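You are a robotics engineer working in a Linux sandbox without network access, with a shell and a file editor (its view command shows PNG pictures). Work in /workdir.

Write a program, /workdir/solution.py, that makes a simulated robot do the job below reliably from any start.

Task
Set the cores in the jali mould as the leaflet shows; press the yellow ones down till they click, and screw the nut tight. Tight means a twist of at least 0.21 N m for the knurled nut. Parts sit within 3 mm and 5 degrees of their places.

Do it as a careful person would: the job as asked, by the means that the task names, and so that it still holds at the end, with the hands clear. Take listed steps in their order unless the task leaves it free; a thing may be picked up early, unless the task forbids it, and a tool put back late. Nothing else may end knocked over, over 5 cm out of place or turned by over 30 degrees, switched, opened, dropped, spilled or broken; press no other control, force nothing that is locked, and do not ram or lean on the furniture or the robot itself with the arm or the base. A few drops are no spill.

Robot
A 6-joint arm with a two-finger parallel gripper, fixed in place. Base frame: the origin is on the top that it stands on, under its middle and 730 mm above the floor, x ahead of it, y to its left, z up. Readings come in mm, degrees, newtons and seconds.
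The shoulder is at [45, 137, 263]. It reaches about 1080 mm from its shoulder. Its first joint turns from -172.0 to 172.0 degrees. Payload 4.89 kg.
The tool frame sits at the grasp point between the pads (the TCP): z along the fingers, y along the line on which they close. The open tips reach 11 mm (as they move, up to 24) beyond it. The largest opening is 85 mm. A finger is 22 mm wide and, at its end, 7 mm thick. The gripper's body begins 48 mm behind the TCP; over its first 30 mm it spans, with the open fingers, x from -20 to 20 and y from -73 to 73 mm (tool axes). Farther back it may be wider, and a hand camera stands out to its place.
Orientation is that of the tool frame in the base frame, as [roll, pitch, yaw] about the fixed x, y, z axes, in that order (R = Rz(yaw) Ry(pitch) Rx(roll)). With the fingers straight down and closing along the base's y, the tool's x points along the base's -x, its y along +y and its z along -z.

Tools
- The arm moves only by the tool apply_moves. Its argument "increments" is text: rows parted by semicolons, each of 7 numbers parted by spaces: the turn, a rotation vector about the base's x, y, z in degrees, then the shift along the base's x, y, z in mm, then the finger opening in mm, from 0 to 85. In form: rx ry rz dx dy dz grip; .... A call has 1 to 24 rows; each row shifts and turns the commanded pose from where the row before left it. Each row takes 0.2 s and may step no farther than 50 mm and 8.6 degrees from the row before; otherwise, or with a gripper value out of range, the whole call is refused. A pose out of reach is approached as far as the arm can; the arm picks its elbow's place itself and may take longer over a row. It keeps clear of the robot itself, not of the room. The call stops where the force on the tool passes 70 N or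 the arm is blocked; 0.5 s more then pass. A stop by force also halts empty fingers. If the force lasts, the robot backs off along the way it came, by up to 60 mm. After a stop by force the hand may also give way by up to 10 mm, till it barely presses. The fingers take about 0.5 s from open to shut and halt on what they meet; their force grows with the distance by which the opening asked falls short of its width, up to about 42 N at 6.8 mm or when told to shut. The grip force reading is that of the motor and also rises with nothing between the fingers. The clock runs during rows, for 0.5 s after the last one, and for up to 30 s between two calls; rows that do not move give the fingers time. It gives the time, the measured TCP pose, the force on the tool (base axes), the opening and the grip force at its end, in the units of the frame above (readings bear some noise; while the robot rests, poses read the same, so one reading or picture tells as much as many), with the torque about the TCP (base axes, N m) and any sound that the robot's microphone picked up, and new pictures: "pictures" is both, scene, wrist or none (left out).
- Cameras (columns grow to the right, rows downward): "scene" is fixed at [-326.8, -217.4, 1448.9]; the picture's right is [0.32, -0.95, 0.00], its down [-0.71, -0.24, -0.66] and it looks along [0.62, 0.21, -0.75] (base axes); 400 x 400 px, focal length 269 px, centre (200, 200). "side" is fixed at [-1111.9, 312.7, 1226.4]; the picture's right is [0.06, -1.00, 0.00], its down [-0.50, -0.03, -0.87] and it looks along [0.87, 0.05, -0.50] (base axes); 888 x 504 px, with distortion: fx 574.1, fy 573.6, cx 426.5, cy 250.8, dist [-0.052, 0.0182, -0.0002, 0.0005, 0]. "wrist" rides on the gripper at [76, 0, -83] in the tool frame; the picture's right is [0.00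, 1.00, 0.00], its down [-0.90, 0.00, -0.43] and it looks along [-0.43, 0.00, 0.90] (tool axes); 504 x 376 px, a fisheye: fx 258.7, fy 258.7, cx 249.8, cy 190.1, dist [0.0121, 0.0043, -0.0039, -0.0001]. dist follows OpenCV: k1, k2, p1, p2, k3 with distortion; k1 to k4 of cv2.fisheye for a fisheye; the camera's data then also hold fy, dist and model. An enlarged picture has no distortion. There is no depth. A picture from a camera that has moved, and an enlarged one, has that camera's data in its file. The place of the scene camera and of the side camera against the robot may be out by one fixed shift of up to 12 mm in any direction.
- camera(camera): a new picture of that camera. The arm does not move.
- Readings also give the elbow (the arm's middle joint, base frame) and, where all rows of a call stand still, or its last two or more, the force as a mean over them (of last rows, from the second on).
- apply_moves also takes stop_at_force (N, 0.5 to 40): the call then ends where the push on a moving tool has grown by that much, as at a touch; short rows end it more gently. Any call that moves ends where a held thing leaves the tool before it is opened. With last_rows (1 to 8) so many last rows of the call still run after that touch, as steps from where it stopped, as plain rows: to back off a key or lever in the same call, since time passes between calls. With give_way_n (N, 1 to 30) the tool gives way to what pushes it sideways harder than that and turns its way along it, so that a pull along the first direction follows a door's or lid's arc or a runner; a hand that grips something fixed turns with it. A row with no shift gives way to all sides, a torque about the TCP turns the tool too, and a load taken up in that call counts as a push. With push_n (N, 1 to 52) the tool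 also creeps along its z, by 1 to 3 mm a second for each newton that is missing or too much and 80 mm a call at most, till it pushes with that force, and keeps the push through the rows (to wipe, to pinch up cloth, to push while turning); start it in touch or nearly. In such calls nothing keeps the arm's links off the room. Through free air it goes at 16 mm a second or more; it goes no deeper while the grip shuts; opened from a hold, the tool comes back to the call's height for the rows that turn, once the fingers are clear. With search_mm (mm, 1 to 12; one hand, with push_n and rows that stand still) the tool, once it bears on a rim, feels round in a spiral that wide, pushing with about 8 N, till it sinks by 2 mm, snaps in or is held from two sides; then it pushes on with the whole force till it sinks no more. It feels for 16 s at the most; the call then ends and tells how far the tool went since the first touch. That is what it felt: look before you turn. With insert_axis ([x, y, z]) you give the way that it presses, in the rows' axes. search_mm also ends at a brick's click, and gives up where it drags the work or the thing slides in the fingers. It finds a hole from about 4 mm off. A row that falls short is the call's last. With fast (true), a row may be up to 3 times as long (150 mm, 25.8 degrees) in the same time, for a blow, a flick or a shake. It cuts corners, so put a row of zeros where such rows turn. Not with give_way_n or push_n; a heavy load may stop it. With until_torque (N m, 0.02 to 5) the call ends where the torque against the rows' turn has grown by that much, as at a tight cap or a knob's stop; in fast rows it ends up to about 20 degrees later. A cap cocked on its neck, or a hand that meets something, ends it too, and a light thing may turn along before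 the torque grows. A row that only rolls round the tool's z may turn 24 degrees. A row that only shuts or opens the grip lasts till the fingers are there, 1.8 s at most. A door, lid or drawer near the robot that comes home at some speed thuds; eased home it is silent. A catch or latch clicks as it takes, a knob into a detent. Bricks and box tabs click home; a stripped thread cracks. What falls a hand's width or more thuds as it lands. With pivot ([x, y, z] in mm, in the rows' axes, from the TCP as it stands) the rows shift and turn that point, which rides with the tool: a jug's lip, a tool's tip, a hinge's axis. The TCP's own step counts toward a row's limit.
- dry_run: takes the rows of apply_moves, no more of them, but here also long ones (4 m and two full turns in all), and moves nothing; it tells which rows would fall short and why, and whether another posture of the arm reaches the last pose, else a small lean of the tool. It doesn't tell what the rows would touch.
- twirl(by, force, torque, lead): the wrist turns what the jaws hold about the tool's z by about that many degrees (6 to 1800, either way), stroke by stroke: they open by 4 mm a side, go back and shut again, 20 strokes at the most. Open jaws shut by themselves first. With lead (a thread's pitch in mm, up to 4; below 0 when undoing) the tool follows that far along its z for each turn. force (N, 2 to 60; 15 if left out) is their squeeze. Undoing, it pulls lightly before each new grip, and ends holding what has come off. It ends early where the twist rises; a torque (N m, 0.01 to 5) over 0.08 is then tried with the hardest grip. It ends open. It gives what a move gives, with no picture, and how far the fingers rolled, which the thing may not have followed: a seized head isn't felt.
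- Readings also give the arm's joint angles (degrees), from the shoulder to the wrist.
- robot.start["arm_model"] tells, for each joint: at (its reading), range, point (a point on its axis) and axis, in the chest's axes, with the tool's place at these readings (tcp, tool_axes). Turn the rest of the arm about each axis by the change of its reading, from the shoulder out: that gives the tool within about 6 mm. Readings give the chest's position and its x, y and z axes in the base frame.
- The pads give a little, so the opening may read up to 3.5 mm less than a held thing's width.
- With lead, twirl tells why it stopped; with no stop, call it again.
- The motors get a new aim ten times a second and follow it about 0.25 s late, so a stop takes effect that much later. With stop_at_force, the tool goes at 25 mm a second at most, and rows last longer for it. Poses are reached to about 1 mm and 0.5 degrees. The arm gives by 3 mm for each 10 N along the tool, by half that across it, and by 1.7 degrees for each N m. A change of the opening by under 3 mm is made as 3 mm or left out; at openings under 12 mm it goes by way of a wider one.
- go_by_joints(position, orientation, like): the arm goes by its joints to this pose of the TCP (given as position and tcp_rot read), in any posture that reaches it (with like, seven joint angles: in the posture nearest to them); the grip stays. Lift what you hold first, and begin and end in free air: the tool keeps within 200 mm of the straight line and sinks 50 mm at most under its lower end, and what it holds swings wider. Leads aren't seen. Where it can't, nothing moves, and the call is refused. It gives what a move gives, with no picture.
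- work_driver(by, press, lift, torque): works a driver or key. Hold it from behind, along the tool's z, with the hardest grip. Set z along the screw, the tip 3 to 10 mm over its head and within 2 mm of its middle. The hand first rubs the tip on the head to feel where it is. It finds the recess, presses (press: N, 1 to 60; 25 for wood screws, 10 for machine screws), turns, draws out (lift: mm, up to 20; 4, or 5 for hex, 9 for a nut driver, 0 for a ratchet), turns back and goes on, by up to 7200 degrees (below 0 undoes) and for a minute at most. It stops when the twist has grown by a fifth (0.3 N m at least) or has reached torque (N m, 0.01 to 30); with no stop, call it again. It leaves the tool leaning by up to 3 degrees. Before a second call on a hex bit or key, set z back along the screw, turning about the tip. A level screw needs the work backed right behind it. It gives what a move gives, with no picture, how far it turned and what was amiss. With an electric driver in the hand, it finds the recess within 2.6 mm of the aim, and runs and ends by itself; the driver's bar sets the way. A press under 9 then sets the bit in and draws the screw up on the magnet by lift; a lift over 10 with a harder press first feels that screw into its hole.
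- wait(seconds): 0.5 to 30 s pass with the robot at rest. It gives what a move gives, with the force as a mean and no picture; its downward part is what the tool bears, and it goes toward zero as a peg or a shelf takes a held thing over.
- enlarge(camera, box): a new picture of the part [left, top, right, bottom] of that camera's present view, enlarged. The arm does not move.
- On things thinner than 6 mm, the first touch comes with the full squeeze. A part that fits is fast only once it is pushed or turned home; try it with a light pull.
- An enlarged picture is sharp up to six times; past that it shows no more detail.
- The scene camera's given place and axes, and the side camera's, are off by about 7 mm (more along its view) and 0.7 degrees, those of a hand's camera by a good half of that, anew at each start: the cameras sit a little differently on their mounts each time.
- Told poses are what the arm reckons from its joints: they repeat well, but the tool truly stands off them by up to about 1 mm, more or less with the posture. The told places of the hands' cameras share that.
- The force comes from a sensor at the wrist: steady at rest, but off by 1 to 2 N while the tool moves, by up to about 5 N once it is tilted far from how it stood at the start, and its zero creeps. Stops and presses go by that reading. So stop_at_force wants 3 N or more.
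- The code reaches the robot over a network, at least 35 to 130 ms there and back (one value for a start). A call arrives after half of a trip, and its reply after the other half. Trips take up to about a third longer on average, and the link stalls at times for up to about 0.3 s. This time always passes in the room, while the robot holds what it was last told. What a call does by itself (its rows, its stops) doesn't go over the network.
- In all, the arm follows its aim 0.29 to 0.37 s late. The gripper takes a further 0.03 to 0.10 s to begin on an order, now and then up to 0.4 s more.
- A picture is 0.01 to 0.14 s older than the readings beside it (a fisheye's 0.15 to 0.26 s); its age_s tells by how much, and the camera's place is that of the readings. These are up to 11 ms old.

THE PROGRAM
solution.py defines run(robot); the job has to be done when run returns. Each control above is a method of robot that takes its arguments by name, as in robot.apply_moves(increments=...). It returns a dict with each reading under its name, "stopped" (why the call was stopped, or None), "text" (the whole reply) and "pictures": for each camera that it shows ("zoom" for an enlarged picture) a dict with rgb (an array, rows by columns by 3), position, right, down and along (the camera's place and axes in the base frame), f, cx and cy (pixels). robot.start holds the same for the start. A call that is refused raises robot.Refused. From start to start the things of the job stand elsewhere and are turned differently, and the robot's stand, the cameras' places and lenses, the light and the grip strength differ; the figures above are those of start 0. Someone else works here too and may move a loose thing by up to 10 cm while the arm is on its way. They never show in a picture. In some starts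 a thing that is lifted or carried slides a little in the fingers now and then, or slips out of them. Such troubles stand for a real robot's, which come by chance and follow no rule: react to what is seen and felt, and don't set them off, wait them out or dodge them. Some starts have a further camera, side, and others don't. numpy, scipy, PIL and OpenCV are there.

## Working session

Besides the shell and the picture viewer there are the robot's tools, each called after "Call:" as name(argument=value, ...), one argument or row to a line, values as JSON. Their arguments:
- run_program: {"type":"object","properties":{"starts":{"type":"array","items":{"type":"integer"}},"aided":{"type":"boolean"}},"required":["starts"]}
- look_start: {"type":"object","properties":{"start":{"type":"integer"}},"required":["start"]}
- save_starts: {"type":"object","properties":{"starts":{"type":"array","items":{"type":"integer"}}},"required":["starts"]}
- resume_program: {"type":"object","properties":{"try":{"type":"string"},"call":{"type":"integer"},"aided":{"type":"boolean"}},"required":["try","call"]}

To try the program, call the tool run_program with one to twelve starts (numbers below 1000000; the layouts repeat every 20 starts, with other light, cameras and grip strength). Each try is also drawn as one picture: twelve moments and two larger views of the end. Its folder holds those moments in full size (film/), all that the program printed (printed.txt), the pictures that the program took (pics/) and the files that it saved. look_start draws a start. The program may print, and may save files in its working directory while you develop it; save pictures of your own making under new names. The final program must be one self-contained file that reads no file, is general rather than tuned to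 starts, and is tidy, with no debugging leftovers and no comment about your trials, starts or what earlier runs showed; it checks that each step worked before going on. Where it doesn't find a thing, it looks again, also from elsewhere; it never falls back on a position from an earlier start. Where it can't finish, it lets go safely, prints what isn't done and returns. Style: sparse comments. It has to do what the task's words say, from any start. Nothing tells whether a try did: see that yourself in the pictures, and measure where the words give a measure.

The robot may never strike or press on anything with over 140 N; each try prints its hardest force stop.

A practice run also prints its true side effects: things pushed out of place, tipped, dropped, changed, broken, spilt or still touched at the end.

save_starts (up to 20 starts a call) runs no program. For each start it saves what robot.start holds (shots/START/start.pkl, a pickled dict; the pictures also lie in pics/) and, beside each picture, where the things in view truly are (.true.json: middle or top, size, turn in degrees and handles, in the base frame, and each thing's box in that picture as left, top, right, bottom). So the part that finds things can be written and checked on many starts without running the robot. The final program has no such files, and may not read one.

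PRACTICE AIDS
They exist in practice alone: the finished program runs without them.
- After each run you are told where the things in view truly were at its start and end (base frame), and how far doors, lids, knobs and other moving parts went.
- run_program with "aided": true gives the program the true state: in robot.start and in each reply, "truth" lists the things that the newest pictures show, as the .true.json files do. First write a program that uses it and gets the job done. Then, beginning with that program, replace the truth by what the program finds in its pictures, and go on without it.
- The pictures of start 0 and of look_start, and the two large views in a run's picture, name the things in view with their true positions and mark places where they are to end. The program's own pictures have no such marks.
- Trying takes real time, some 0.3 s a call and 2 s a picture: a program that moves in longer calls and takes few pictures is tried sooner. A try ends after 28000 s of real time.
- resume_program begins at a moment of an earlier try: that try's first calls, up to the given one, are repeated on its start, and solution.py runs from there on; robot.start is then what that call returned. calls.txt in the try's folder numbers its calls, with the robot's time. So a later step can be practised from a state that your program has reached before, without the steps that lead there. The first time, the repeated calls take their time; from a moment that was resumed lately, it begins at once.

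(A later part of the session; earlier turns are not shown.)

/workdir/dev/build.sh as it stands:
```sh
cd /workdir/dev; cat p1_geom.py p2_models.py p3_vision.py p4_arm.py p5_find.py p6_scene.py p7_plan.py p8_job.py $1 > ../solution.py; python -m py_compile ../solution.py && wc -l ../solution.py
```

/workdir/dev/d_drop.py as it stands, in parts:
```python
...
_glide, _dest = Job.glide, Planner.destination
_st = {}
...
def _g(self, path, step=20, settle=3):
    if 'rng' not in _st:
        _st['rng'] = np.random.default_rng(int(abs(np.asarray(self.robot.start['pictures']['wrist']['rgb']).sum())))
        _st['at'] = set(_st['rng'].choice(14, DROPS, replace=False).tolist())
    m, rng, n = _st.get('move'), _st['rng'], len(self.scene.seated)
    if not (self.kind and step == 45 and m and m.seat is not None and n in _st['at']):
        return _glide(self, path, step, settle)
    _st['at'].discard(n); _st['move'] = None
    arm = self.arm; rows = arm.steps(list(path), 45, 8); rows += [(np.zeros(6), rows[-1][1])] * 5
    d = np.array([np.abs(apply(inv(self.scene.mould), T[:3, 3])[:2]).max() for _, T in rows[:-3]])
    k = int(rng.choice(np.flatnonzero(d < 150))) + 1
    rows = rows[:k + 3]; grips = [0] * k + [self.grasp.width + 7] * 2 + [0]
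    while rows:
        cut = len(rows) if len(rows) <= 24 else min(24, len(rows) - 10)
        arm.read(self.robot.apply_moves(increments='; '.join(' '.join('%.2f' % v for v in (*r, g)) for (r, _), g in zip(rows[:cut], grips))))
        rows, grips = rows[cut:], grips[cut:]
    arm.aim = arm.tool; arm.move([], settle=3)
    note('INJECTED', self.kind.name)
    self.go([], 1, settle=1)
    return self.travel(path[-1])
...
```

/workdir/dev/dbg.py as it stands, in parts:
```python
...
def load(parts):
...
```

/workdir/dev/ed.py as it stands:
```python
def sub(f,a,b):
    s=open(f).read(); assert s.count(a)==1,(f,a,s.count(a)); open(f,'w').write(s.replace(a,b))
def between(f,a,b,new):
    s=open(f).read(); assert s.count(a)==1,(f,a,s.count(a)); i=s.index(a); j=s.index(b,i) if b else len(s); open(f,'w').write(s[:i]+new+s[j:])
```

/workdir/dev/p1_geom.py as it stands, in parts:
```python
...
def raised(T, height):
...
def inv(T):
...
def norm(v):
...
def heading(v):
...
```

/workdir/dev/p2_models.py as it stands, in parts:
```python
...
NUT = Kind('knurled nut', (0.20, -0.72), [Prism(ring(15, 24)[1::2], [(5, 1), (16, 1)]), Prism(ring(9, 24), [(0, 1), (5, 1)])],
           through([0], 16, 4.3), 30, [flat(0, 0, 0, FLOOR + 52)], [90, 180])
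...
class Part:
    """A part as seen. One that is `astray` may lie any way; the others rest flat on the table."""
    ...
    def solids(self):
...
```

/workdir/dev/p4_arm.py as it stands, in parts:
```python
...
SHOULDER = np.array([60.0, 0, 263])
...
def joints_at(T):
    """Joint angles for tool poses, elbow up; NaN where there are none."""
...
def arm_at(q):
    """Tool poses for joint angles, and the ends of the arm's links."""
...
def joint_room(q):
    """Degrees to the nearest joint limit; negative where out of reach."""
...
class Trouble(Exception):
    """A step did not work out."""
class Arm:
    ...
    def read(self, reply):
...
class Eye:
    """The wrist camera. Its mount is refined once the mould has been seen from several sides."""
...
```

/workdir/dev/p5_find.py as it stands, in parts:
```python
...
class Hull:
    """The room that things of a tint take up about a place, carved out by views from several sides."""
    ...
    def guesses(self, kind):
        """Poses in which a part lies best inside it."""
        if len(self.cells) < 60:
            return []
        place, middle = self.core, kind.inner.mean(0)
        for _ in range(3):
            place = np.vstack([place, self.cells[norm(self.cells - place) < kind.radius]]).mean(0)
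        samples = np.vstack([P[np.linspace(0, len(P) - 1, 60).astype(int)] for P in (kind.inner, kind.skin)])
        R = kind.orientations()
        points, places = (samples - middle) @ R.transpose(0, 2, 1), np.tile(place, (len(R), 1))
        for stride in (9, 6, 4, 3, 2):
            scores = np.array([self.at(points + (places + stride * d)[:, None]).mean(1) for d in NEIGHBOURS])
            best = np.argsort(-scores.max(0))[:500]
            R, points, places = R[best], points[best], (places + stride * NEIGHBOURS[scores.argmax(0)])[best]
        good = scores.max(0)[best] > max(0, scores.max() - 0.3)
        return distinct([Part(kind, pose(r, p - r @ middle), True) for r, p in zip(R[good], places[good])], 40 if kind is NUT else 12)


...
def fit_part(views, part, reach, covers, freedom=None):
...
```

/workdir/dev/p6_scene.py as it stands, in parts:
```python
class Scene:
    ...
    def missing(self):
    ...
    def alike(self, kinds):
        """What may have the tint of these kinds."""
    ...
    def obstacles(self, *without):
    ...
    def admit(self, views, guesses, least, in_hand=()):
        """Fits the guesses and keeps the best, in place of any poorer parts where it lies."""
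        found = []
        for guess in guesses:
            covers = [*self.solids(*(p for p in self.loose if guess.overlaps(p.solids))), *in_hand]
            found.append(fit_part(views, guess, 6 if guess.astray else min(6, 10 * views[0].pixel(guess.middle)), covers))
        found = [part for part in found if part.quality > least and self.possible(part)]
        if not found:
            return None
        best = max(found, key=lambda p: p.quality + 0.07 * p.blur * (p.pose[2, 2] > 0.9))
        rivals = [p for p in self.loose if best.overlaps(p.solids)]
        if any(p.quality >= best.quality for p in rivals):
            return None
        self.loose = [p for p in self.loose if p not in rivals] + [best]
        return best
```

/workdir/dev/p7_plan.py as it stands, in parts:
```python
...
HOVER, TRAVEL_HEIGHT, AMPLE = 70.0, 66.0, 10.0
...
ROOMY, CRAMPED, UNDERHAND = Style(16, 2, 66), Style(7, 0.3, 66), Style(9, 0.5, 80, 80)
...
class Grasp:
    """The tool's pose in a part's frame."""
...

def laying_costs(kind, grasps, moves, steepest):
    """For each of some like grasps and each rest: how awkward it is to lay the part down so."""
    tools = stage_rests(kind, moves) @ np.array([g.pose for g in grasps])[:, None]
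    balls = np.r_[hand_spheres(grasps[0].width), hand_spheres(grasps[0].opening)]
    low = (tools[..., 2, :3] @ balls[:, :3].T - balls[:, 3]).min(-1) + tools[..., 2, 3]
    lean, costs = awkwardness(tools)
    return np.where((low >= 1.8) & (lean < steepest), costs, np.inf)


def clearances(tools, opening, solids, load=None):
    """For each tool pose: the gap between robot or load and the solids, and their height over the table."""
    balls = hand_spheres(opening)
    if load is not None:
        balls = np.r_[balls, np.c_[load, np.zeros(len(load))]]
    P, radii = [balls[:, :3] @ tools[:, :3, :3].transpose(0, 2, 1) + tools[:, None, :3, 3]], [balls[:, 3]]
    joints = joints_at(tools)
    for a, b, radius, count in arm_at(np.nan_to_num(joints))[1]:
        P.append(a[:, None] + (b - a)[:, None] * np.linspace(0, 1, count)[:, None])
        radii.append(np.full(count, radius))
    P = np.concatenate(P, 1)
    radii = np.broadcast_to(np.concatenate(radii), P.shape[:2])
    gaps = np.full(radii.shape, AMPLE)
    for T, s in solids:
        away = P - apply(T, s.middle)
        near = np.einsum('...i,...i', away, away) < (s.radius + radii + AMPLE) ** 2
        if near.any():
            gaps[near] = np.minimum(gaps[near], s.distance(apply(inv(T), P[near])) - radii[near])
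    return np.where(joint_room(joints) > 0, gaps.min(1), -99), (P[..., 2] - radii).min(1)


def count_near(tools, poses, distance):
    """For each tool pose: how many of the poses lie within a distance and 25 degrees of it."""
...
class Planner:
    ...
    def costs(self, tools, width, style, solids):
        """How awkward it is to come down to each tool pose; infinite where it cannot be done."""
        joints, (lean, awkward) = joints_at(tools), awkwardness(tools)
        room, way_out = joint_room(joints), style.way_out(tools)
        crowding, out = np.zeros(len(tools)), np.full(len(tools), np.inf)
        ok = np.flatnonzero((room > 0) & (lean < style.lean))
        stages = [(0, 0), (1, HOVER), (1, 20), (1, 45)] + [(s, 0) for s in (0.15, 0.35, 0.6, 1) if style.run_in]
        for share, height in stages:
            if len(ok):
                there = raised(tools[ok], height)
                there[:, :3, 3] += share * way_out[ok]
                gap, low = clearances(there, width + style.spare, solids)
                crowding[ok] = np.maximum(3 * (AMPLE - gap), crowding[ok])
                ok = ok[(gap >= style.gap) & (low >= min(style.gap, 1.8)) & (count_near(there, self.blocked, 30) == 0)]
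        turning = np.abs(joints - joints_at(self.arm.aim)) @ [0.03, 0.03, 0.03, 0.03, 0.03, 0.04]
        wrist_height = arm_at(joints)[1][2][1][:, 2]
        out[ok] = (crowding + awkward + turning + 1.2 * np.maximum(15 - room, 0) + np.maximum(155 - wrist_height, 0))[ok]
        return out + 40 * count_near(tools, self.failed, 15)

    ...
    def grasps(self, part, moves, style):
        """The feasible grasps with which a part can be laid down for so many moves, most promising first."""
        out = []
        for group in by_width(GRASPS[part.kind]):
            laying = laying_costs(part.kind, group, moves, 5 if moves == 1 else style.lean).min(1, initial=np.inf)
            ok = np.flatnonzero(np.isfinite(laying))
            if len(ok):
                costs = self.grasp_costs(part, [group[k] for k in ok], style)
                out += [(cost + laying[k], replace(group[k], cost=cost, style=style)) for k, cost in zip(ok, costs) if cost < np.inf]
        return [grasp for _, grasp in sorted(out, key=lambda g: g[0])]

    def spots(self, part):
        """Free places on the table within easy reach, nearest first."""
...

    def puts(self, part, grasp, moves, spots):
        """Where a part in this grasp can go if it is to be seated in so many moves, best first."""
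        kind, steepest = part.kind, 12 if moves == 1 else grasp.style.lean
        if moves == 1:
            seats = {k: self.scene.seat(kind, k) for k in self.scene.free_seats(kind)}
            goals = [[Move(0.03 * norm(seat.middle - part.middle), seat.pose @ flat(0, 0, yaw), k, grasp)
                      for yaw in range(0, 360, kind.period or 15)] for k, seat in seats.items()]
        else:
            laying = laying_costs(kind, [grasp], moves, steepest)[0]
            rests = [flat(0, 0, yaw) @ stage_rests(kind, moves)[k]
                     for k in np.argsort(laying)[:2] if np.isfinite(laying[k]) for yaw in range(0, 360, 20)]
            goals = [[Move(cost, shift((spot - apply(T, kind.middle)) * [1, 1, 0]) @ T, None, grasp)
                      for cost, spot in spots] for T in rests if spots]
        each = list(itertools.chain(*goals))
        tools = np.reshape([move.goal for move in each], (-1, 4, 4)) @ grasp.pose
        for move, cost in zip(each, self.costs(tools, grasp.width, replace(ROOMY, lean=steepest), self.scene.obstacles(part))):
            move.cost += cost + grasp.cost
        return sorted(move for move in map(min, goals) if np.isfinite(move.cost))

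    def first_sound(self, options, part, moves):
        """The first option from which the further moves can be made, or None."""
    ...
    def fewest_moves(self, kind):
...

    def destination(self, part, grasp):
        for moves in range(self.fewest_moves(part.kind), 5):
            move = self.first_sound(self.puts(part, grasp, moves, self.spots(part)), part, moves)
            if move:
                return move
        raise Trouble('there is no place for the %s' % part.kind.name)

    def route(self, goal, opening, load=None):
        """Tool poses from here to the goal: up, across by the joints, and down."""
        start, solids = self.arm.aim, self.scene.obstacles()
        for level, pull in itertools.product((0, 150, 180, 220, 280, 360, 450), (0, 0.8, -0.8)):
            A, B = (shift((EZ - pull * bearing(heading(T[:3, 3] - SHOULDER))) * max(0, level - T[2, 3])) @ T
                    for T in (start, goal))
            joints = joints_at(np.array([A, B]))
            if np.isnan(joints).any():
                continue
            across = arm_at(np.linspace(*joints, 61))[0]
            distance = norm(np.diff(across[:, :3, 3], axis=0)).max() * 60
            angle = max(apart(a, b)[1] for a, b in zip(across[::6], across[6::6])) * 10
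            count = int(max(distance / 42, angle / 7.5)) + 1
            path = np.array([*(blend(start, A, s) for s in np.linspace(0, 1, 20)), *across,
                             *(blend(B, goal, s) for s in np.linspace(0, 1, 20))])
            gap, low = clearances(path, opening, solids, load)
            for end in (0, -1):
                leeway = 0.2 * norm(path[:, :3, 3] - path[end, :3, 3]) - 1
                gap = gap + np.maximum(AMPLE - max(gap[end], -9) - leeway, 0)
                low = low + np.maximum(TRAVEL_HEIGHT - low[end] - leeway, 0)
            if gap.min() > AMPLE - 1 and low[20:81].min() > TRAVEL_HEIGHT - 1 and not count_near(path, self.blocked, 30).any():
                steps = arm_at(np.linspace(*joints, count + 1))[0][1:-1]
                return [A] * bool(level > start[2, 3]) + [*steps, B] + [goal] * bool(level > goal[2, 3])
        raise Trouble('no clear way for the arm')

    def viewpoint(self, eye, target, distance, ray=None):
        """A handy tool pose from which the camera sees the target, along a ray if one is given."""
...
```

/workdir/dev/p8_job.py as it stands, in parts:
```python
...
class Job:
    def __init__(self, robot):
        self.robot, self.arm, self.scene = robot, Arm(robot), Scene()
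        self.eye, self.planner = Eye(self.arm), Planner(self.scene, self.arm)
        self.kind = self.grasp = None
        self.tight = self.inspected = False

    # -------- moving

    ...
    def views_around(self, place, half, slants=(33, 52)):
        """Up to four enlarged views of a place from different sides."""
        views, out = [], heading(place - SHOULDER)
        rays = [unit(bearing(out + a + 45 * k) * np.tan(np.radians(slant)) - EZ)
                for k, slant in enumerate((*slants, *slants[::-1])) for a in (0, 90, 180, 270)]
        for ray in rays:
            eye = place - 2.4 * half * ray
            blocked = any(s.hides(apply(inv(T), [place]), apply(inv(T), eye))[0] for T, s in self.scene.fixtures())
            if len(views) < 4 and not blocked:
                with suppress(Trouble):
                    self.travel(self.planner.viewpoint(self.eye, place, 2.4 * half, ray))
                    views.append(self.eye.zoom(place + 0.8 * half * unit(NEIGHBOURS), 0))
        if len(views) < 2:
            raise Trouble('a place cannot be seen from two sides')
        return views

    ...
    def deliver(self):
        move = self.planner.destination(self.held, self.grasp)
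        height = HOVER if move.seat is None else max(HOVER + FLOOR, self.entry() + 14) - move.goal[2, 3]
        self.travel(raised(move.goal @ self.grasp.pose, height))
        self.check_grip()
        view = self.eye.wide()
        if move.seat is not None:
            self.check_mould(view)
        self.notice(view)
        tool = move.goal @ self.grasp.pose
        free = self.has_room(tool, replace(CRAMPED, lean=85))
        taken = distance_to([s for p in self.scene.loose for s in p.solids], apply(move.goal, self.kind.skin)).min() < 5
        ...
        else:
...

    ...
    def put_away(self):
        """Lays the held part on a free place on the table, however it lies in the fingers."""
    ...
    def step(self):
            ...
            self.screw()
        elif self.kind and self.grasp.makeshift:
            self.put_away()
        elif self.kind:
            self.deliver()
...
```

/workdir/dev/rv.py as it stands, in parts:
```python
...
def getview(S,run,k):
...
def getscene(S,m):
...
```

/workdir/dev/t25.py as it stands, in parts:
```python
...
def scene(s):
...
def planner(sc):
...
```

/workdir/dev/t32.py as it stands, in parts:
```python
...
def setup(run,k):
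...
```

```bash
cd /workdir/dev && cat > t34.py <<'EOF'
from rv import *
import time,re,os
S=load(['p1_geom','p2_models','p3_vision','p4_arm','p5_find','p6_scene','p7_plan'])
def cases():
    out=[]
    for d in sorted(glob.glob('/workdir/runs/02[1-9]_start*')+glob.glob('/workdir/runs/018_start*')):
        if not os.path.exists(d+'/notes.txt'): continue
        L=open(d+'/notes.txt').read().split('\n'); n=0
        for i,l in enumerate(L):
            m=re.search(r'v(\d+) study \[(.*)\] (\d+) (\d)',l)
            if m:
                empty='studied []' in L[i+1]; n+=empty
                if n<=3: out.append((os.path.basename(d),int(m[1]),int(m[4]),np.array(m[2].split(),float),int(m[3]),empty))
    return out
if __name__=='__main__':
  C=cases(); print(len(C))
  for j,(run,k,n,place,half,empty) in enumerate(C):
    if j%int(sys.argv[2])!=int(sys.argv[1]): continue
    vs=[getview(S,run,i) for i in range(k-n,k)]; views=[v for v,_ in vs]; sc=getscene(S,vs[0][1]); res=[]
    for kinds in S.LOOK_ALIKES:
      for kind in kinds:
        if kind not in sc.missing(): continue
        hull=S.Hull(views,kinds[0].tint,place,half,sc.solids(),sc.alike(kinds)); gs=hull.guesses(kind)
        for reach in (6,12,18):
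            t=time.time(); q=[S.fit_part(views,g,reach,sc.solids()).quality for g in gs]
            if q: res.append('%s r%d %.2f n%d/%d'%(kind.name[0],reach,max(q),sum(np.array(q)>max(.5,max(q)-.1)),len(q)))
    print(run,k,half,'EMPTY' if empty else '',' | '.join(res),flush=True)
EOF
export OMP_NUM_THREADS=1; (timeout 570 python t34.py 0 2 > /tmp/a.txt 2>&1 & timeout 570 python t34.py 1 2 > /tmp/b.txt 2>&1; wait); cat /tmp/a.txt /tmp/b.txt | sort
```

```text
018_start29 21 150  k r6 0.83 n7/40 | k r12 0.83 n8/40 | k r18 0.83 n9/40
021_start31 115 95  y r6 0.76 n3/12 | y r12 0.76 n3/12 | y r18 0.76 n3/12
021_start31 147 95  p r6 0.88 n5/12 | p r12 0.86 n6/12 | p r18 0.86 n6/12
021_start31 231 95  f r6 0.87 n1/12 | f r12 0.87 n1/12 | f r18 0.87 n1/12
021_start31 85 95  y r6 0.77 n3/12 | y r12 0.78 n3/12 | y r18 0.78 n3/12
021_start32 37 95 EMPTY k r6 0.36 n0/40 | k r12 0.88 n8/40 | k r18 0.89 n10/40
021_start32 41 150 EMPTY k r6 0.85 n2/40 | k r12 0.86 n6/40 | k r18 0.85 n8/40
021_start32 46 150 EMPTY k r6 0.92 n1/40 | k r12 0.92 n8/40 | k r18 0.92 n11/40
021_start33 132 95  p r6 0.91 n5/12 | p r12 0.93 n8/12 | p r18 0.94 n8/12
021_start33 165 95  p r6 0.90 n4/12 | p r12 0.90 n4/12 | p r18 0.90 n4/12
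021_start33 21 95  c r6 0.94 n1/12 | c r12 0.94 n1/12 | c r18 0.94 n2/12
021_start33 82 95  y r6 0.84 n3/12 | y r12 0.85 n3/12 | y r18 0.85 n3/12
021_start34 123 95  y r6 0.90 n3/12 | y r12 0.90 n3/12 | y r18 0.90 n3/12
021_start34 152 95  p r6 0.93 n4/12 | p r12 0.93 n10/12 | p r18 0.93 n10/12
021_start34 211 95  f r6 0.89 n1/12 | f r12 0.89 n3/12 | f r18 0.89 n4/12
021_start34 88 95  y r6 0.93 n3/12 | y r12 0.94 n3/12 | y r18 0.93 n3/12
021_start35 115 95  p r6 0.96 n6/12 | p r12 0.96 n10/12 | p r18 0.96 n12/12
021_start35 132 95  p r6 0.87 n7/12 | p r12 0.87 n9/12 | p r18 0.87 n11/12
021_start35 170 95  p r6 0.85 n1/12 | p r12 0.84 n3/12 | p r18 0.84 n6/12
021_start35 46 95  y r6 0.88 n3/12 | y r12 0.89 n3/12 | y r18 0.88 n3/12
021_start36 23 95  c r6 0.91 n2/12 | c r12 0.90 n4/12 | c r18 0.91 n4/12
021_start36 35 95  c r6 0.92 n1/12 | c r12 0.92 n2/12 | c r18 0.92 n3/12
021_start36 60 95 EMPTY k r6 0.91 n2/40 | k r12 0.91 n11/40 | k r18 0.91 n13/40
021_start36 64 150  k r6 0.88 n3/40 | k r12 0.88 n5/40 | k r18 0.88 n6/40
021_start37 100 95  y r6 0.95 n3/12 | y r12 0.94 n5/12 | y r18 0.95 n5/12
021_start37 170 95  f r6 0.95 n1/12 | f r12 0.95 n5/12 | f r18 0.95 n5/12
021_start37 187 95  f r6 0.89 n1/12 | f r12 0.90 n3/12 | f r18 0.89 n3/12
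021_start37 52 95  y r6 0.93 n3/12 | y r12 0.93 n3/12 | y r18 0.93 n3/12
021_start38 31 95  c r6 0.87 n7/12 | c r12 0.87 n8/12 | c r18 0.87 n8/12
022_start31 113 95  y r6 0.82 n3/12 | y r12 0.82 n3/12 | y r18 0.82 n3/12
022_start31 137 95  p r6 0.90 n3/12 | p r12 0.90 n6/12 | p r18 0.90 n6/12
022_start31 218 95  f r6 0.94 n5/12 | f r12 0.94 n6/12 | f r18 0.94 n6/12
022_start31 85 95  y r6 0.82 n3/12 | y r12 0.83 n3/12 | y r18 0.82 n3/12
022_start32 146 95  y r6 0.90 n2/12 | y r12 0.91 n3/12 | y r18 0.92 n3/12
022_start32 214 95  f r6 0.78 n3/12 | f r12 0.78 n5/12 | f r18 0.78 n5/12
022_start32 239 95  f r6 0.93 n3/12 | f r12 0.93 n3/12 | f r18 0.93 n4/12
022_start32 37 95  k r6 0.87 n3/40 | k r12 0.87 n6/40 | k r18 0.87 n9/40
022_start32 67 95  k r6 0.90 n10/40 | k r12 0.90 n12/40 | k r18 0.91 n13/40
022_start35 115 95  p r6 0.86 n6/12 | p r12 0.85 n8/12 | p r18 0.86 n11/12
022_start35 132 95  p r6 0.90 n7/12 | p r12 0.90 n9/12 | p r18 0.90 n9/12
022_start35 141 95  p r6 0.86 n6/12 | p r12 0.88 n10/12 | p r18 0.87 n10/12
022_start35 172 95 EMPTY p r6 0.22 n0/12 | p r12 0.77 n1/12 | p r18 0.77 n1/12
022_start35 176 150 EMPTY p r6 0.21 n0/12 | p r12 0.23 n0/12 | p r18 0.78 n1/12
022_start35 181 150 EMPTY p r6 0.21 n0/12 | p r12 0.23 n0/12 | p r18 0.76 n1/12
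022_start35 48 95  y r6 0.79 n3/12 | y r12 0.82 n3/12 | y r18 0.83 n3/12
022_start36 100 95  y r6 0.92 n3/12 | y r12 0.92 n3/12 | y r18 0.92 n3/12
022_start36 160 95  p r6 0.95 n1/12 | p r12 0.95 n2/12 | p r18 0.96 n5/12
022_start36 176 95  p r6 0.97 n4/12 | p r12 0.97 n8/12 | p r18 0.97 n9/12
022_start36 190 95  p r6 0.92 n3/12 | p r12 0.92 n5/12 | p r18 0.92 n8/12
022_start36 204 95  p r6 0.93 n4/12 | p r12 0.93 n5/12 | p r18 0.93 n7/12
022_start36 237 95  f r6 0.89 n1/12 | f r12 0.89 n4/12 | f r18 0.89 n4/12
022_start36 260 95  f r6 0.93 n2/12 | f r12 0.93 n5/12 | f r18 0.93 n6/12
022_start36 42 95  k r6 0.93 n2/40 | k r12 0.93 n8/40 | k r18 0.93 n9/40
022_start36 91 95  y r6 0.92 n3/12 | y r12 0.92 n3/12 | y r18 0.92 n3/12
022_start38 31 95  c r6 0.75 n9/12 | c r12 0.74 n10/12 | c r18 0.75 n10/12
022_start39 142 95  p r6 0.80 n3/12 | p r12 0.80 n5/12 | p r18 0.80 n7/12
022_start39 63 95  y r6 0.90 n3/12 | y r12 0.89 n3/12 | y r18 0.89 n3/12
57
57
```

```bash
cd /workdir/dev && cat > /tmp/e.py <<'EOF'
from ed import *
sub('p6_scene.py',"guess, 6 if guess.astray else","guess, 18 if guess.astray else")
sub('p5_find.py',"40 if kind is NUT else 12)","30)")
f='p7_plan.py'
sub(f,'''def laying_costs(kind, grasps, moves, steepest):''','''def laying_costs(kind, grasps, moves, style):''')
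sub(f,'''    return np.where((low >= 1.8) & (lean < steepest), costs, np.inf)''','''    return np.where((low >= min(style.gap, 1.8)) & (lean < style.lean), costs, np.inf)''')
sub(f,'''    joints = joints_at(tools)
    for a, b, radius, count in arm_at(np.nan_to_num(joints))[1]:''','''    for a, b, radius, count in arm_at(np.nan_to_num(joints_at(tools)))[1]:''')
sub(f,'''    return np.where(joint_room(joints) > 0, gaps.min(1), -99), (P[..., 2] - radii).min(1)''','''    return gaps.min(1), (P[..., 2] - radii).min(1)''')
sub(f,'''                ok = ok[(gap >= style.gap) & (low >= min(style.gap, 1.8)) & (count_near(there, self.blocked, 30) == 0)]''',
'''                ok = ok[(gap >= style.gap) & (low >= min(style.gap, 1.8)) & (joint_room(joints_at(there)) > 0)
                        & (count_near(there, self.blocked, 30) == 0)]''')
sub(f,'''            laying = laying_costs(part.kind, group, moves, 5 if moves == 1 else style.lean).min(1, initial=np.inf)''',
'''            putting = replace(ROOMY, lean=5 if moves == 1 else style.lean)
            laying = laying_costs(part.kind, group, moves, putting).min(1, initial=np.inf)''')
sub(f,'''    def puts(self, part, grasp, moves, spots):''','''    def puts(self, part, grasp, moves, spots, gap=ROOMY.gap):''')
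sub(f,'''        kind, steepest = part.kind, 12 if moves == 1 else grasp.style.lean''','''        kind, style = part.kind, replace(ROOMY, gap=gap, lean=12 if moves == 1 else grasp.style.lean + 2)''')
sub(f,"laying_costs(kind, [grasp], moves, steepest)[0]","laying_costs(kind, [grasp], moves, style)[0]")
sub(f,"grasp.width, replace(ROOMY, lean=steepest), self.scene.obstacles(part))","grasp.width, style, self.scene.obstacles(part))")
sub(f,'''    def destination(self, part, grasp):
        for moves in range(self.fewest_moves(part.kind), 5):
            move = self.first_sound(self.puts(part, grasp, moves, self.spots(part)), part, moves)
            if move:
                return move
        raise Trouble('there is no place for the %s' % part.kind.name)
''','''    def destination(self, part, grasp):
        """Where the held part goes next, or None."""
        for moves in range(self.fewest_moves(part.kind), 5):
            move = self.first_sound(self.puts(part, grasp, moves, self.spots(part), 0.8), part, moves)
            if move:
                return move
        return None
''')
sub(f,'''            gap, low = clearances(path, opening, solids, load)
''','''            (gap, low), room = clearances(path, opening, solids, load), joint_room(joints_at(path))
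''')
sub(f,"AMPLE - max(gap[end], -9) - leeway","AMPLE - gap[end] - leeway")
sub(f,'''            if gap.min() > AMPLE - 1 and low[20:81].min() > TRAVEL_HEIGHT - 1 and not count_near(path, self.blocked, 30).any():''',
'''            clear = gap.min() > AMPLE - 1 and low[20:81].min() > TRAVEL_HEIGHT - 1
            if clear and room.min() > min(room[0], 0) - 1 and not count_near(path, self.blocked, 30).any():''')
f='p8_job.py'
sub(f,'''        move = self.planner.destination(self.held, self.grasp)
''','''        move = None if self.grasp.makeshift else self.planner.destination(self.held, self.grasp)
        if not move:
            return self.put_away()
''')
sub(f,'''        elif self.kind and self.grasp.makeshift:
            self.put_away()
''','')
sub(f,'''        views, out = [], heading(place - SHOULDER)
''','''        views, out = [], heading(place - SHOULDER) + next(self.slews)
''')
sub(f,'''        self.tight = self.inspected = False
''','''        self.tight = self.inspected = False
        self.slews = itertools.cycle((0, 30, 60, 15, 45, 75))
''')
sub('d_drop.py',"    _st['at'].discard(n); _st['move'] = None\n","    _st['move'] = None\n")
sub('d_drop.py',"    k = int(rng.choice","    if not (d < 150).any(): return _glide(self, path, step, settle)\n    _st['at'].discard(n)\n    k = int(rng.choice")
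EOF
PYTHONPATH=. python /tmp/e.py && cat > t35.py <<'EOF'
from t32 import *
m,sc,pl=setup('022_start38',92)
part=min(sc.loose,key=lambda p:S.norm(p.middle-m['tool'][:3,3])); g=S.Grasp(S.inv(part.pose)@m['tool'],24,0); sc.loose.remove(part)
held=S.Part(part.kind,S.raised(part.pose,70),True); pl.arm.aim=S.raised(m['tool'],70)
print(pl.destination(held,g))
m,sc,pl=setup('022_start39',158); sc.loose=[p for p in sc.loose if S.norm(p.middle-m['tool'][:3,3])>40]
class E: mount=m['mount']; facing=S.Eye.facing
for z in (140,150,170):
  pl.arm.aim=S.raised(m['tool'],z-m['tool'][2,3])
  print(z,len(pl.route(pl.viewpoint(E(),np.array([965,-138,0.]),360),85)))
EOF
python t35.py; grep -n "blocked" p7_plan.py
```

```text
Move(cost=np.float64(19.174785820300222), goal=array([[  0.5 ,  -0.  ,   0.87, 539.91],
       [  0.87,   0.  ,  -0.5 , -48.4 ],
       [  0.  ,   1.  ,   0.  ,  12.  ],
       [  0.  ,   0.  ,   0.  ,   1.  ]]), seat=None, grasp=Grasp(pose=array([[ 0.  ,  1.  , -0.  , -0.56],
       [-0.26, -0.  , -0.97, 15.1 ],
       [-0.97,  0.  ,  0.26, 10.83],
       [ 0.  ,  0.  ,  0.  ,  1.  ]]), width=24, cost=0, style=Style(spare=16, gap=2, lean=66, run_in=0.0), makeshift=False))
140 6
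150 6
170 7
172:        self.scene, self.arm, self.failed, self.blocked = scene, arm, [], []
188:                        & (count_near(there, self.blocked, 30) == 0)]
320:            if clear and room.min() > min(room[0], 0) - 1 and not count_near(path, self.blocked, 30).any():
```

```bash
cd /workdir/dev && python - <<'EOF'
from ed import *
sub('p7_plan.py',"not count_near(path, self.blocked, 30).any()","not count_near(path[20:], self.blocked, 30).any()")
EOF
OMP_NUM_THREADS=1 python t25.py 0 16 3 && sh build.sh "d_log.py d_drop.py"
```

```text
0 8 s 19 c(15,15,w48)
16 12 s 21 y(0,0,w24) y(15,0,w58) f(30,30,w14)
3 11 s 23 k(30,30,w29) y(0,0,w24) p(15,15,w14) p(15,15,w14) f(15,15,w14)
2090 ../solution.py
```

Call:
run_program(
  starts=[35,38,39,40,41,42,43,44],
  aided=true,
)

```text
start 35: the program ran to its end; ended at 1273 s after 719 calls; force stops 0; side effects: none; picture: runs/023_start35/film.png
truly, at the start (base frame, mm): petal core middle [938.0, -176.0, 29.0], turned -15.0 degrees; petal core middle [933.0, -352.0, 29.0], turned -29.0 degrees; petal core middle [649.0, -110.0, 29.0], turned -161.0 degrees; petal core middle [745.0, -464.0, 29.0], turned 5.0 degrees; fan core middle [101.0, -342.0, 29.0], turned 162.0 degrees; fan core middle [441.0, -128.0, 29.0], turned -77.0 degrees; fan core middle [305.0, -257.0, 29.0], turned 133.0 degrees; fan core middle [100.0, -459.0, 29.0], turned -88.0 degrees; centre core middle [265.0, -391.0, 26.0], turned -108.0 degrees; small round core middle [692.0, -285.0, 12.0], turned -179.0 degrees; small round core middle [772.0, -403.0, 12.0], turned -11.0 degrees; small round core middle [744.0, -207.0, 12.0], turned 127.0 degrees; small round core middle [789.0, -560.0, 12.0], turned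 53.0 degrees; knurled nut middle [470.0, -520.0, 8.0], turned -90.0 degrees
truly, at the end (base frame, mm): petal core middle [437.0, -276.0, 33.0], turned -45.0 degrees; petal core middle [436.0, -404.0, 33.0], turned 45.0 degrees; petal core middle [563.0, -276.0, 33.0], turned -135.0 degrees; petal core middle [564.0, -404.0, 33.0], turned -45.0 degrees; fan core middle [593.0, -340.0, 33.0], turned 90.0 degrees; fan core middle [407.0, -339.0, 33.0], turned -90.0 degrees; fan core middle [500.0, -247.0, 33.0], turned 180.0 degrees; fan core middle [499.0, -433.0, 33.0], turned 0.0 degrees; centre core middle [500.0, -340.0, 30.0], turned -64.0 degrees; small round core middle [553.0, -340.0, 33.0], turned 28.0 degrees; small round core middle [500.0, -393.0, 33.0], turned -133.0 degrees; small round core middle [500.0, -287.0, 33.0], turned -163.0 degrees; small round core middle [447.0, -340.0, 33.0], turned -169.0 degrees; knurled nut middle [500.0, -340.0, 64.0], turned -92.0 degrees; jali mould middle [500.0, -340.0, 37.0], turned -180.0 degrees; leaflet middle [524.0, -662.0, 133.0], turned -179.0 degrees
seated 14 t 1272.8 cpu 80 troubles 8

start 38: the program ran to its end; ended at 1534 s after 857 calls; force stops 0; side effects: none; picture: runs/023_start38/film.png
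truly, at the start (base frame, mm): petal core middle [739.0, -282.0, 29.0], turned 164.0 degrees; petal core middle [862.0, -464.0, 29.0], turned 30.0 degrees; petal core middle [729.0, -181.0, 29.0], turned 177.0 degrees; petal core middle [721.0, -417.0, 29.0], turned -157.0 degrees; fan core middle [352.0, -7.0, 29.0], turned 56.0 degrees; fan core middle [195.0, -331.0, 29.0], turned 86.0 degrees; fan core middle [253.0, -242.0, 29.0], turned -21.0 degrees; fan core middle [292.0, -424.0, 29.0], turned -133.0 degrees; centre core middle [117.0, -346.0, 26.0], turned 112.0 degrees; small round core middle [961.0, -256.0, 12.0], turned -31.0 degrees; small round core middle [512.0, -13.0, 12.0], turned -106.0 degrees; small round core middle [815.0, -201.0, 12.0], turned -97.0 degrees; small round core middle [828.0, -9.0, 12.0], turned 172.0 degrees; knurled nut middle [437.0, -96.0, 8.0], turned -47.0 degrees; jali mould middle [500.0, -290.0, 37.0], turned 180.0 degrees
truly, at the end (base frame, mm): petal core middle [564.0, -226.0, 33.0], turned -135.0 degrees; petal core middle [437.0, -353.0, 33.0], turned 45.0 degrees; petal core middle [437.0, -226.0, 33.0], turned 135.0 degrees; petal core middle [565.0, -353.0, 33.0], turned 135.0 degrees; fan core middle [352.0, -7.0, 29.0], turned 56.0 degrees; fan core middle [195.0, -331.0, 29.0], turned 86.0 degrees; fan core middle [253.0, -242.0, 29.0], turned -21.0 degrees; fan core middle [407.0, -312.0, 39.0], turned -92.0 degrees; centre core middle [501.0, -289.0, 30.0], turned 149.0 degrees; small round core middle [501.0, -342.0, 33.0], turned 101.0 degrees; small round core middle [501.0, -236.0, 33.0], turned 89.0 degrees; small round core middle [554.0, -289.0, 33.0], turned 43.0 degrees; small round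 core middle [448.0, -289.0, 33.0], turned -28.0 degrees; knurled nut middle [501.0, -289.0, 64.0], turned -97.0 degrees; jali mould middle [501.0, -289.0, 37.0], turned -180.0 degrees; leaflet middle [513.0, -613.0, 133.0], turned 177.0 degrees
Not done: seat 4 x fan core, inspect the mould. Last trouble: the fingers did not close on the fan core
seated 10 t 1533.8 cpu 118 troubles 30

start 39: the program ran to its end; ended at 1352 s after 766 calls; force stops 0; side effects: none; picture: runs/023_start39/film.png
truly, at the start (base frame, mm): petal core middle [725.0, -254.0, 29.0], turned -133.0 degrees; petal core middle [554.0, -27.0, 29.0], turned -134.0 degrees; petal core middle [966.0, -138.0, 29.0], turned -17.0 degrees; petal core middle [770.0, -467.0, 29.0], turned -169.0 degrees; fan core middle [181.0, -171.0, 29.0], turned 131.0 degrees; fan core middle [283.0, -307.0, 29.0], turned 160.0 degrees; fan core middle [418.0, -7.0, 29.0], turned 115.0 degrees; fan core middle [166.0, -380.0, 29.0], turned -90.0 degrees; centre core middle [264.0, -194.0, 26.0], turned 176.0 degrees; small round core middle [754.0, -357.0, 12.0], turned -132.0 degrees; small round core middle [848.0, -224.0, 12.0], turned 10.0 degrees; small round core middle [567.0, -468.0, 12.0], turned 170.0 degrees; small round core middle [654.0, 0.0, 12.0], turned 35.0 degrees; knurled nut middle [103.0, -296.0, 8.0], turned -135.0 degrees; jali mould middle [500.0, -290.0, 37.0], turned 180.0 degrees
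truly, at the end (base frame, mm): petal core middle [564.0, -226.0, 33.0], turned -135.0 degrees; petal core middle [436.0, -226.0, 33.0], turned 135.0 degrees; petal core middle [436.0, -354.0, 33.0], turned -135.0 degrees; petal core middle [563.0, -354.0, 33.0], turned 135.0 degrees; fan core middle [593.0, -290.0, 33.0], turned 90.0 degrees; fan core middle [407.0, -290.0, 33.0], turned -90.0 degrees; fan core middle [500.0, -197.0, 33.0], turned -180.0 degrees; fan core middle [499.0, -383.0, 33.0], turned 0.0 degrees; centre core middle [500.0, -289.0, 30.0], turned -7.0 degrees; small round core middle [553.0, -290.0, 33.0], turned 36.0 degrees; small round core middle [500.0, -343.0, 33.0], turned -84.0 degrees; small round core middle [500.0, -237.0, 33.0], turned 66.0 degrees; small round core middle [447.0, -290.0, 33.0], turned -3.0 degrees; knurled nut middle [500.0, -290.0, 64.0], turned -99.0 degrees; jali mould middle [500.0, -290.0, 37.0], turned -180.0 degrees; leaflet middle [469.0, -605.0, 133.0], turned -179.0 degrees
seated 14 t 1352.4 cpu 79 troubles 8

start 40: the program ran to its end; ended at 1307 s after 700 calls; force stops 0; side effects: none; picture: runs/023_start40/film.png
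truly, at the start (base frame, mm): petal core middle [689.0, -191.0, 29.0], turned -84.0 degrees; petal core middle [732.0, -395.0, 29.0], turned 122.0 degrees; petal core middle [864.0, -441.0, 29.0], turned 77.0 degrees; petal core middle [839.0, -139.0, 29.0], turned -90.0 degrees; fan core middle [281.0, -470.0, 29.0], turned -85.0 degrees; fan core middle [476.0, -91.0, 29.0], turned 176.0 degrees; fan core middle [185.0, -466.0, 29.0], turned -51.0 degrees; fan core middle [283.0, -316.0, 29.0], turned -158.0 degrees; centre core middle [267.0, -231.0, 26.0], turned 127.0 degrees; small round core middle [774.0, -262.0, 12.0], turned 61.0 degrees; small round core middle [760.0, -525.0, 12.0], turned 54.0 degrees; small round core middle [849.0, -343.0, 12.0], turned -136.0 degrees; small round core middle [768.0, -80.0, 12.0], turned 159.0 degrees; knurled nut middle [310.0, -389.0, 8.0], turned 154.0 degrees; jali mould middle [500.0, -340.0, 37.0], turned 180.0 degrees
truly, at the end (base frame, mm): petal core middle [563.0, -404.0, 33.0], turned -45.0 degrees; petal core middle [436.0, -277.0, 33.0], turned 135.0 degrees; petal core middle [564.0, -276.0, 33.0], turned 45.0 degrees; petal core middle [437.0, -403.0, 33.0], turned -135.0 degrees; fan core middle [500.0, -433.0, 33.0], turned 0.0 degrees; fan core middle [500.0, -247.0, 33.0], turned 179.0 degrees; fan core middle [593.0, -340.0, 33.0], turned 91.0 degrees; fan core middle [407.0, -340.0, 33.0], turned -89.0 degrees; centre core middle [499.0, -339.0, 30.0], turned -172.0 degrees; small round core middle [553.0, -340.0, 33.0], turned 45.0 degrees; small round core middle [447.0, -340.0, 33.0], turned 81.0 degrees; small round core middle [500.0, -287.0, 33.0], turned 75.0 degrees; small round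 core middle [500.0, -393.0, 33.0], turned 91.0 degrees; knurled nut middle [500.0, -340.0, 64.0], turned 139.0 degrees; jali mould middle [500.0, -340.0, 37.0], turned 180.0 degrees; leaflet middle [522.0, -672.0, 133.0], turned -179.0 degrees
seated 14 t 1306.9 cpu 90 troubles 6

start 41: the program ran to its end; ended at 1261 s after 701 calls; force stops 0; side effects: none; picture: runs/023_start41/film.png
truly, at the start (base frame, mm): petal core middle [589.0, -133.0, 29.0], turned 54.0 degrees; petal core middle [765.0, -70.0, 29.0], turned -53.0 degrees; petal core middle [769.0, -393.0, 29.0], turned 175.0 degrees; petal core middle [934.0, -243.0, 29.0], turned 21.0 degrees; fan core middle [351.0, -157.0, 29.0], turned 100.0 degrees; fan core middle [324.0, -508.0, 29.0], turned 76.0 degrees; fan core middle [240.0, -437.0, 29.0], turned 25.0 degrees; fan core middle [437.0, -522.0, 29.0], turned 17.0 degrees; centre core middle [337.0, -401.0, 26.0], turned -71.0 degrees; small round core middle [904.0, -358.0, 12.0], turned 142.0 degrees; small round core middle [794.0, -301.0, 12.0], turned 76.0 degrees; small round core middle [777.0, -218.0, 12.0], turned -115.0 degrees; small round core middle [774.0, -503.0, 12.0], turned -15.0 degrees; knurled nut middle [203.0, -276.0, 8.0], turned 110.0 degrees; jali mould middle [550.0, -340.0, 37.0], turned 180.0 degrees
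truly, at the end (base frame, mm): petal core middle [613.0, -276.0, 33.0], turned 45.0 degrees; petal core middle [486.0, -404.0, 33.0], turned -135.0 degrees; petal core middle [613.0, -404.0, 33.0], turned 135.0 degrees; petal core middle [486.0, -277.0, 33.0], turned -45.0 degrees; fan core middle [550.0, -247.0, 33.0], turned 180.0 degrees; fan core middle [457.0, -340.0, 33.0], turned -90.0 degrees; fan core middle [643.0, -340.0, 33.0], turned 90.0 degrees; fan core middle [550.0, -432.0, 33.0], turned 0.0 degrees; centre core middle [550.0, -340.0, 30.0], turned -28.0 degrees; small round core middle [550.0, -393.0, 33.0], turned 67.0 degrees; small round core middle [550.0, -287.0, 33.0], turned -88.0 degrees; small round core middle [603.0, -340.0, 33.0], turned 32.0 degrees; small round core middle [497.0, -340.0, 33.0], turned 42.0 degrees; knurled nut middle [550.0, -340.0, 64.0], turned 109.0 degrees; jali mould middle [550.0, -340.0, 37.0], turned 180.0 degrees; leaflet middle [554.0, -671.0, 133.0], turned -179.0 degrees
seated 14 t 1260.4 cpu 71 troubles 7

start 42: the program ran to its end; ended at 1554 s after 830 calls; force stops 0; side effects: none; picture: runs/023_start42/film.png
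truly, at the start (base frame, mm): petal core middle [710.0, -61.0, 29.0], turned 89.0 degrees; petal core middle [940.0, -228.0, 29.0], turned 110.0 degrees; petal core middle [818.0, -200.0, 29.0], turned -142.0 degrees; petal core middle [780.0, -396.0, 29.0], turned -164.0 degrees; fan core middle [168.0, -396.0, 29.0], turned 58.0 degrees; fan core middle [444.0, -517.0, 29.0], turned 168.0 degrees; fan core middle [391.0, -92.0, 29.0], turned 100.0 degrees; fan core middle [323.0, -261.0, 29.0], turned 75.0 degrees; centre core middle [352.0, -443.0, 26.0], turned -18.0 degrees; small round core middle [872.0, -429.0, 12.0], turned -68.0 degrees; small round core middle [752.0, -491.0, 12.0], turned 5.0 degrees; small round core middle [608.0, -68.0, 12.0], turned 10.0 degrees; knurled nut middle [325.0, -347.0, 8.0], turned 112.0 degrees
truly, at the end (base frame, mm): petal core middle [485.0, -403.0, 33.0], turned 45.0 degrees; petal core middle [486.0, -276.0, 33.0], turned 135.0 degrees; petal core middle [614.0, -275.0, 33.0], turned -135.0 degrees; petal core middle [613.0, -404.0, 33.0], turned 135.0 degrees; fan core middle [550.0, -433.0, 33.0], turned 0.0 degrees; fan core middle [550.0, -247.0, 33.0], turned 179.0 degrees; fan core middle [642.0, -339.0, 33.0], turned 91.0 degrees; fan core middle [457.0, -340.0, 33.0], turned -90.0 degrees; centre core middle [550.0, -339.0, 30.0], turned 12.0 degrees; small round core middle [602.0, -339.0, 33.0], turned -35.0 degrees; small round core middle [549.0, -286.0, 33.0], turned -55.0 degrees; small round core middle [496.0, -339.0, 33.0], turned 25.0 degrees; small round core middle [549.0, -392.0, 33.0], turned -13.0 degrees; knurled nut middle [549.0, -339.0, 64.0], turned -9.0 degrees; jali mould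 middle [549.0, -339.0, 37.0], turned 180.0 degrees; leaflet middle [580.0, -663.0, 133.0], turned 180.0 degrees
seated 14 t 1553.9 cpu 111 troubles 5

start 43: the program ran to its end; ended at 1213 s after 721 calls; force stops 0; side effects: none; picture: runs/023_start43/film.png
truly, at the start (base frame, mm): petal core middle [579.0, -121.0, 29.0], turned 74.0 degrees; petal core middle [941.0, -330.0, 29.0], turned 107.0 degrees; petal core middle [866.0, -487.0, 29.0], turned 92.0 degrees; petal core middle [737.0, -487.0, 29.0], turned 92.0 degrees; fan core middle [260.0, -239.0, 29.0], turned -176.0 degrees; fan core middle [270.0, -323.0, 29.0], turned 27.0 degrees; fan core middle [301.0, -422.0, 29.0], turned 55.0 degrees; fan core middle [331.0, -527.0, 29.0], turned 163.0 degrees; small round core middle [847.0, -130.0, 12.0], turned 173.0 degrees; small round core middle [715.0, -330.0, 12.0], turned 139.0 degrees; small round core middle [768.0, -153.0, 12.0], turned -144.0 degrees; small round core middle [802.0, -334.0, 12.0], turned -20.0 degrees; knurled nut middle [312.0, -130.0, 8.0], turned -23.0 degrees
truly, at the end (base frame, mm): petal core middle [563.0, -277.0, 33.0], turned 45.0 degrees; petal core middle [436.0, -276.0, 33.0], turned 135.0 degrees; petal core middle [436.0, -404.0, 33.0], turned 45.0 degrees; petal core middle [563.0, -404.0, 33.0], turned 135.0 degrees; fan core middle [407.0, -340.0, 33.0], turned -90.0 degrees; fan core middle [593.0, -340.0, 33.0], turned 90.0 degrees; fan core middle [500.0, -433.0, 33.0], turned 0.0 degrees; fan core middle [500.0, -247.0, 33.0], turned 180.0 degrees; centre core middle [500.0, -339.0, 30.0], turned -21.0 degrees; small round core middle [500.0, -392.0, 33.0], turned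 -142.0 degrees; small round core middle [553.0, -339.0, 33.0], turned -59.0 degrees; small round core middle [500.0, -286.0, 33.0], turned 92.0 degrees; small round core middle [447.0, -339.0, 33.0], turned 146.0 degrees; knurled nut middle [500.0, -339.0, 64.0], turned -36.0 degrees; jali mould middle [500.0, -339.0, 37.0], turned 180.0 degrees; leaflet middle [515.0, -670.0, 133.0], turned -179.0 degrees
seated 14 t 1213.0 cpu 66 troubles 4

start 44: the program ran to its end; ended at 1176 s after 677 calls; force stops 0; side effects: none; picture: runs/023_start44/film.png
truly, at the start (base frame, mm): petal core middle [750.0, -296.0, 29.0], turned -2.0 degrees; petal core middle [551.0, -78.0, 29.0], turned 28.0 degrees; petal core middle [875.0, -435.0, 29.0], turned -40.0 degrees; petal core middle [736.0, -405.0, 29.0], turned 178.0 degrees; fan core middle [99.0, -278.0, 29.0], turned 122.0 degrees; fan core middle [284.0, -123.0, 29.0], turned 115.0 degrees; fan core middle [148.0, -427.0, 29.0], turned 43.0 degrees; fan core middle [316.0, -469.0, 29.0], turned 13.0 degrees; centre core middle [243.0, -285.0, 26.0], turned -114.0 degrees; small round core middle [736.0, -166.0, 12.0], turned -139.0 degrees; small round core middle [876.0, -193.0, 12.0], turned 161.0 degrees; small round core middle [945.0, -262.0, 12.0], turned 44.0 degrees; small round core middle [953.0, -319.0, 12.0], turned -162.0 degrees; knurled nut middle [249.0, -381.0, 8.0], turned -176.0 degrees; jali mould middle [500.0, -290.0, 37.0], turned 180.0 degrees; leaflet middle [568.0, -612.0, 133.0], turned 180.0 degrees
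truly, at the end (base frame, mm): petal core middle [563.0, -354.0, 33.0], turned -45.0 degrees; petal core middle [563.0, -227.0, 33.0], turned 45.0 degrees; petal core middle [436.0, -227.0, 33.0], turned -45.0 degrees; petal core middle [436.0, -354.0, 33.0], turned 45.0 degrees; fan core middle [407.0, -290.0, 33.0], turned -90.0 degrees; fan core middle [499.0, -197.0, 33.0], turned 179.0 degrees; fan core middle [593.0, -289.0, 33.0], turned 90.0 degrees; fan core middle [500.0, -383.0, 33.0], turned 1.0 degrees; centre core middle [499.0, -290.0, 30.0], turned 130.0 degrees; small round core middle [553.0, -289.0, 33.0], turned 44.0 degrees; small round core middle [500.0, -236.0, 33.0], turned 89.0 degrees; small round core middle [447.0, -289.0, 33.0], turned 2.0 degrees; small round core middle [500.0, -342.0, 33.0], turned 65.0 degrees; knurled nut middle [500.0, -289.0, 64.0], turned -161.0 degrees; jali mould middle [500.0, -289.0, 37.0], turned 180.0 degrees; leaflet middle [568.0, -612.0, 133.0], turned 180.0 degrees
seated 14 t 1176.3 cpu 66 troubles 5
```

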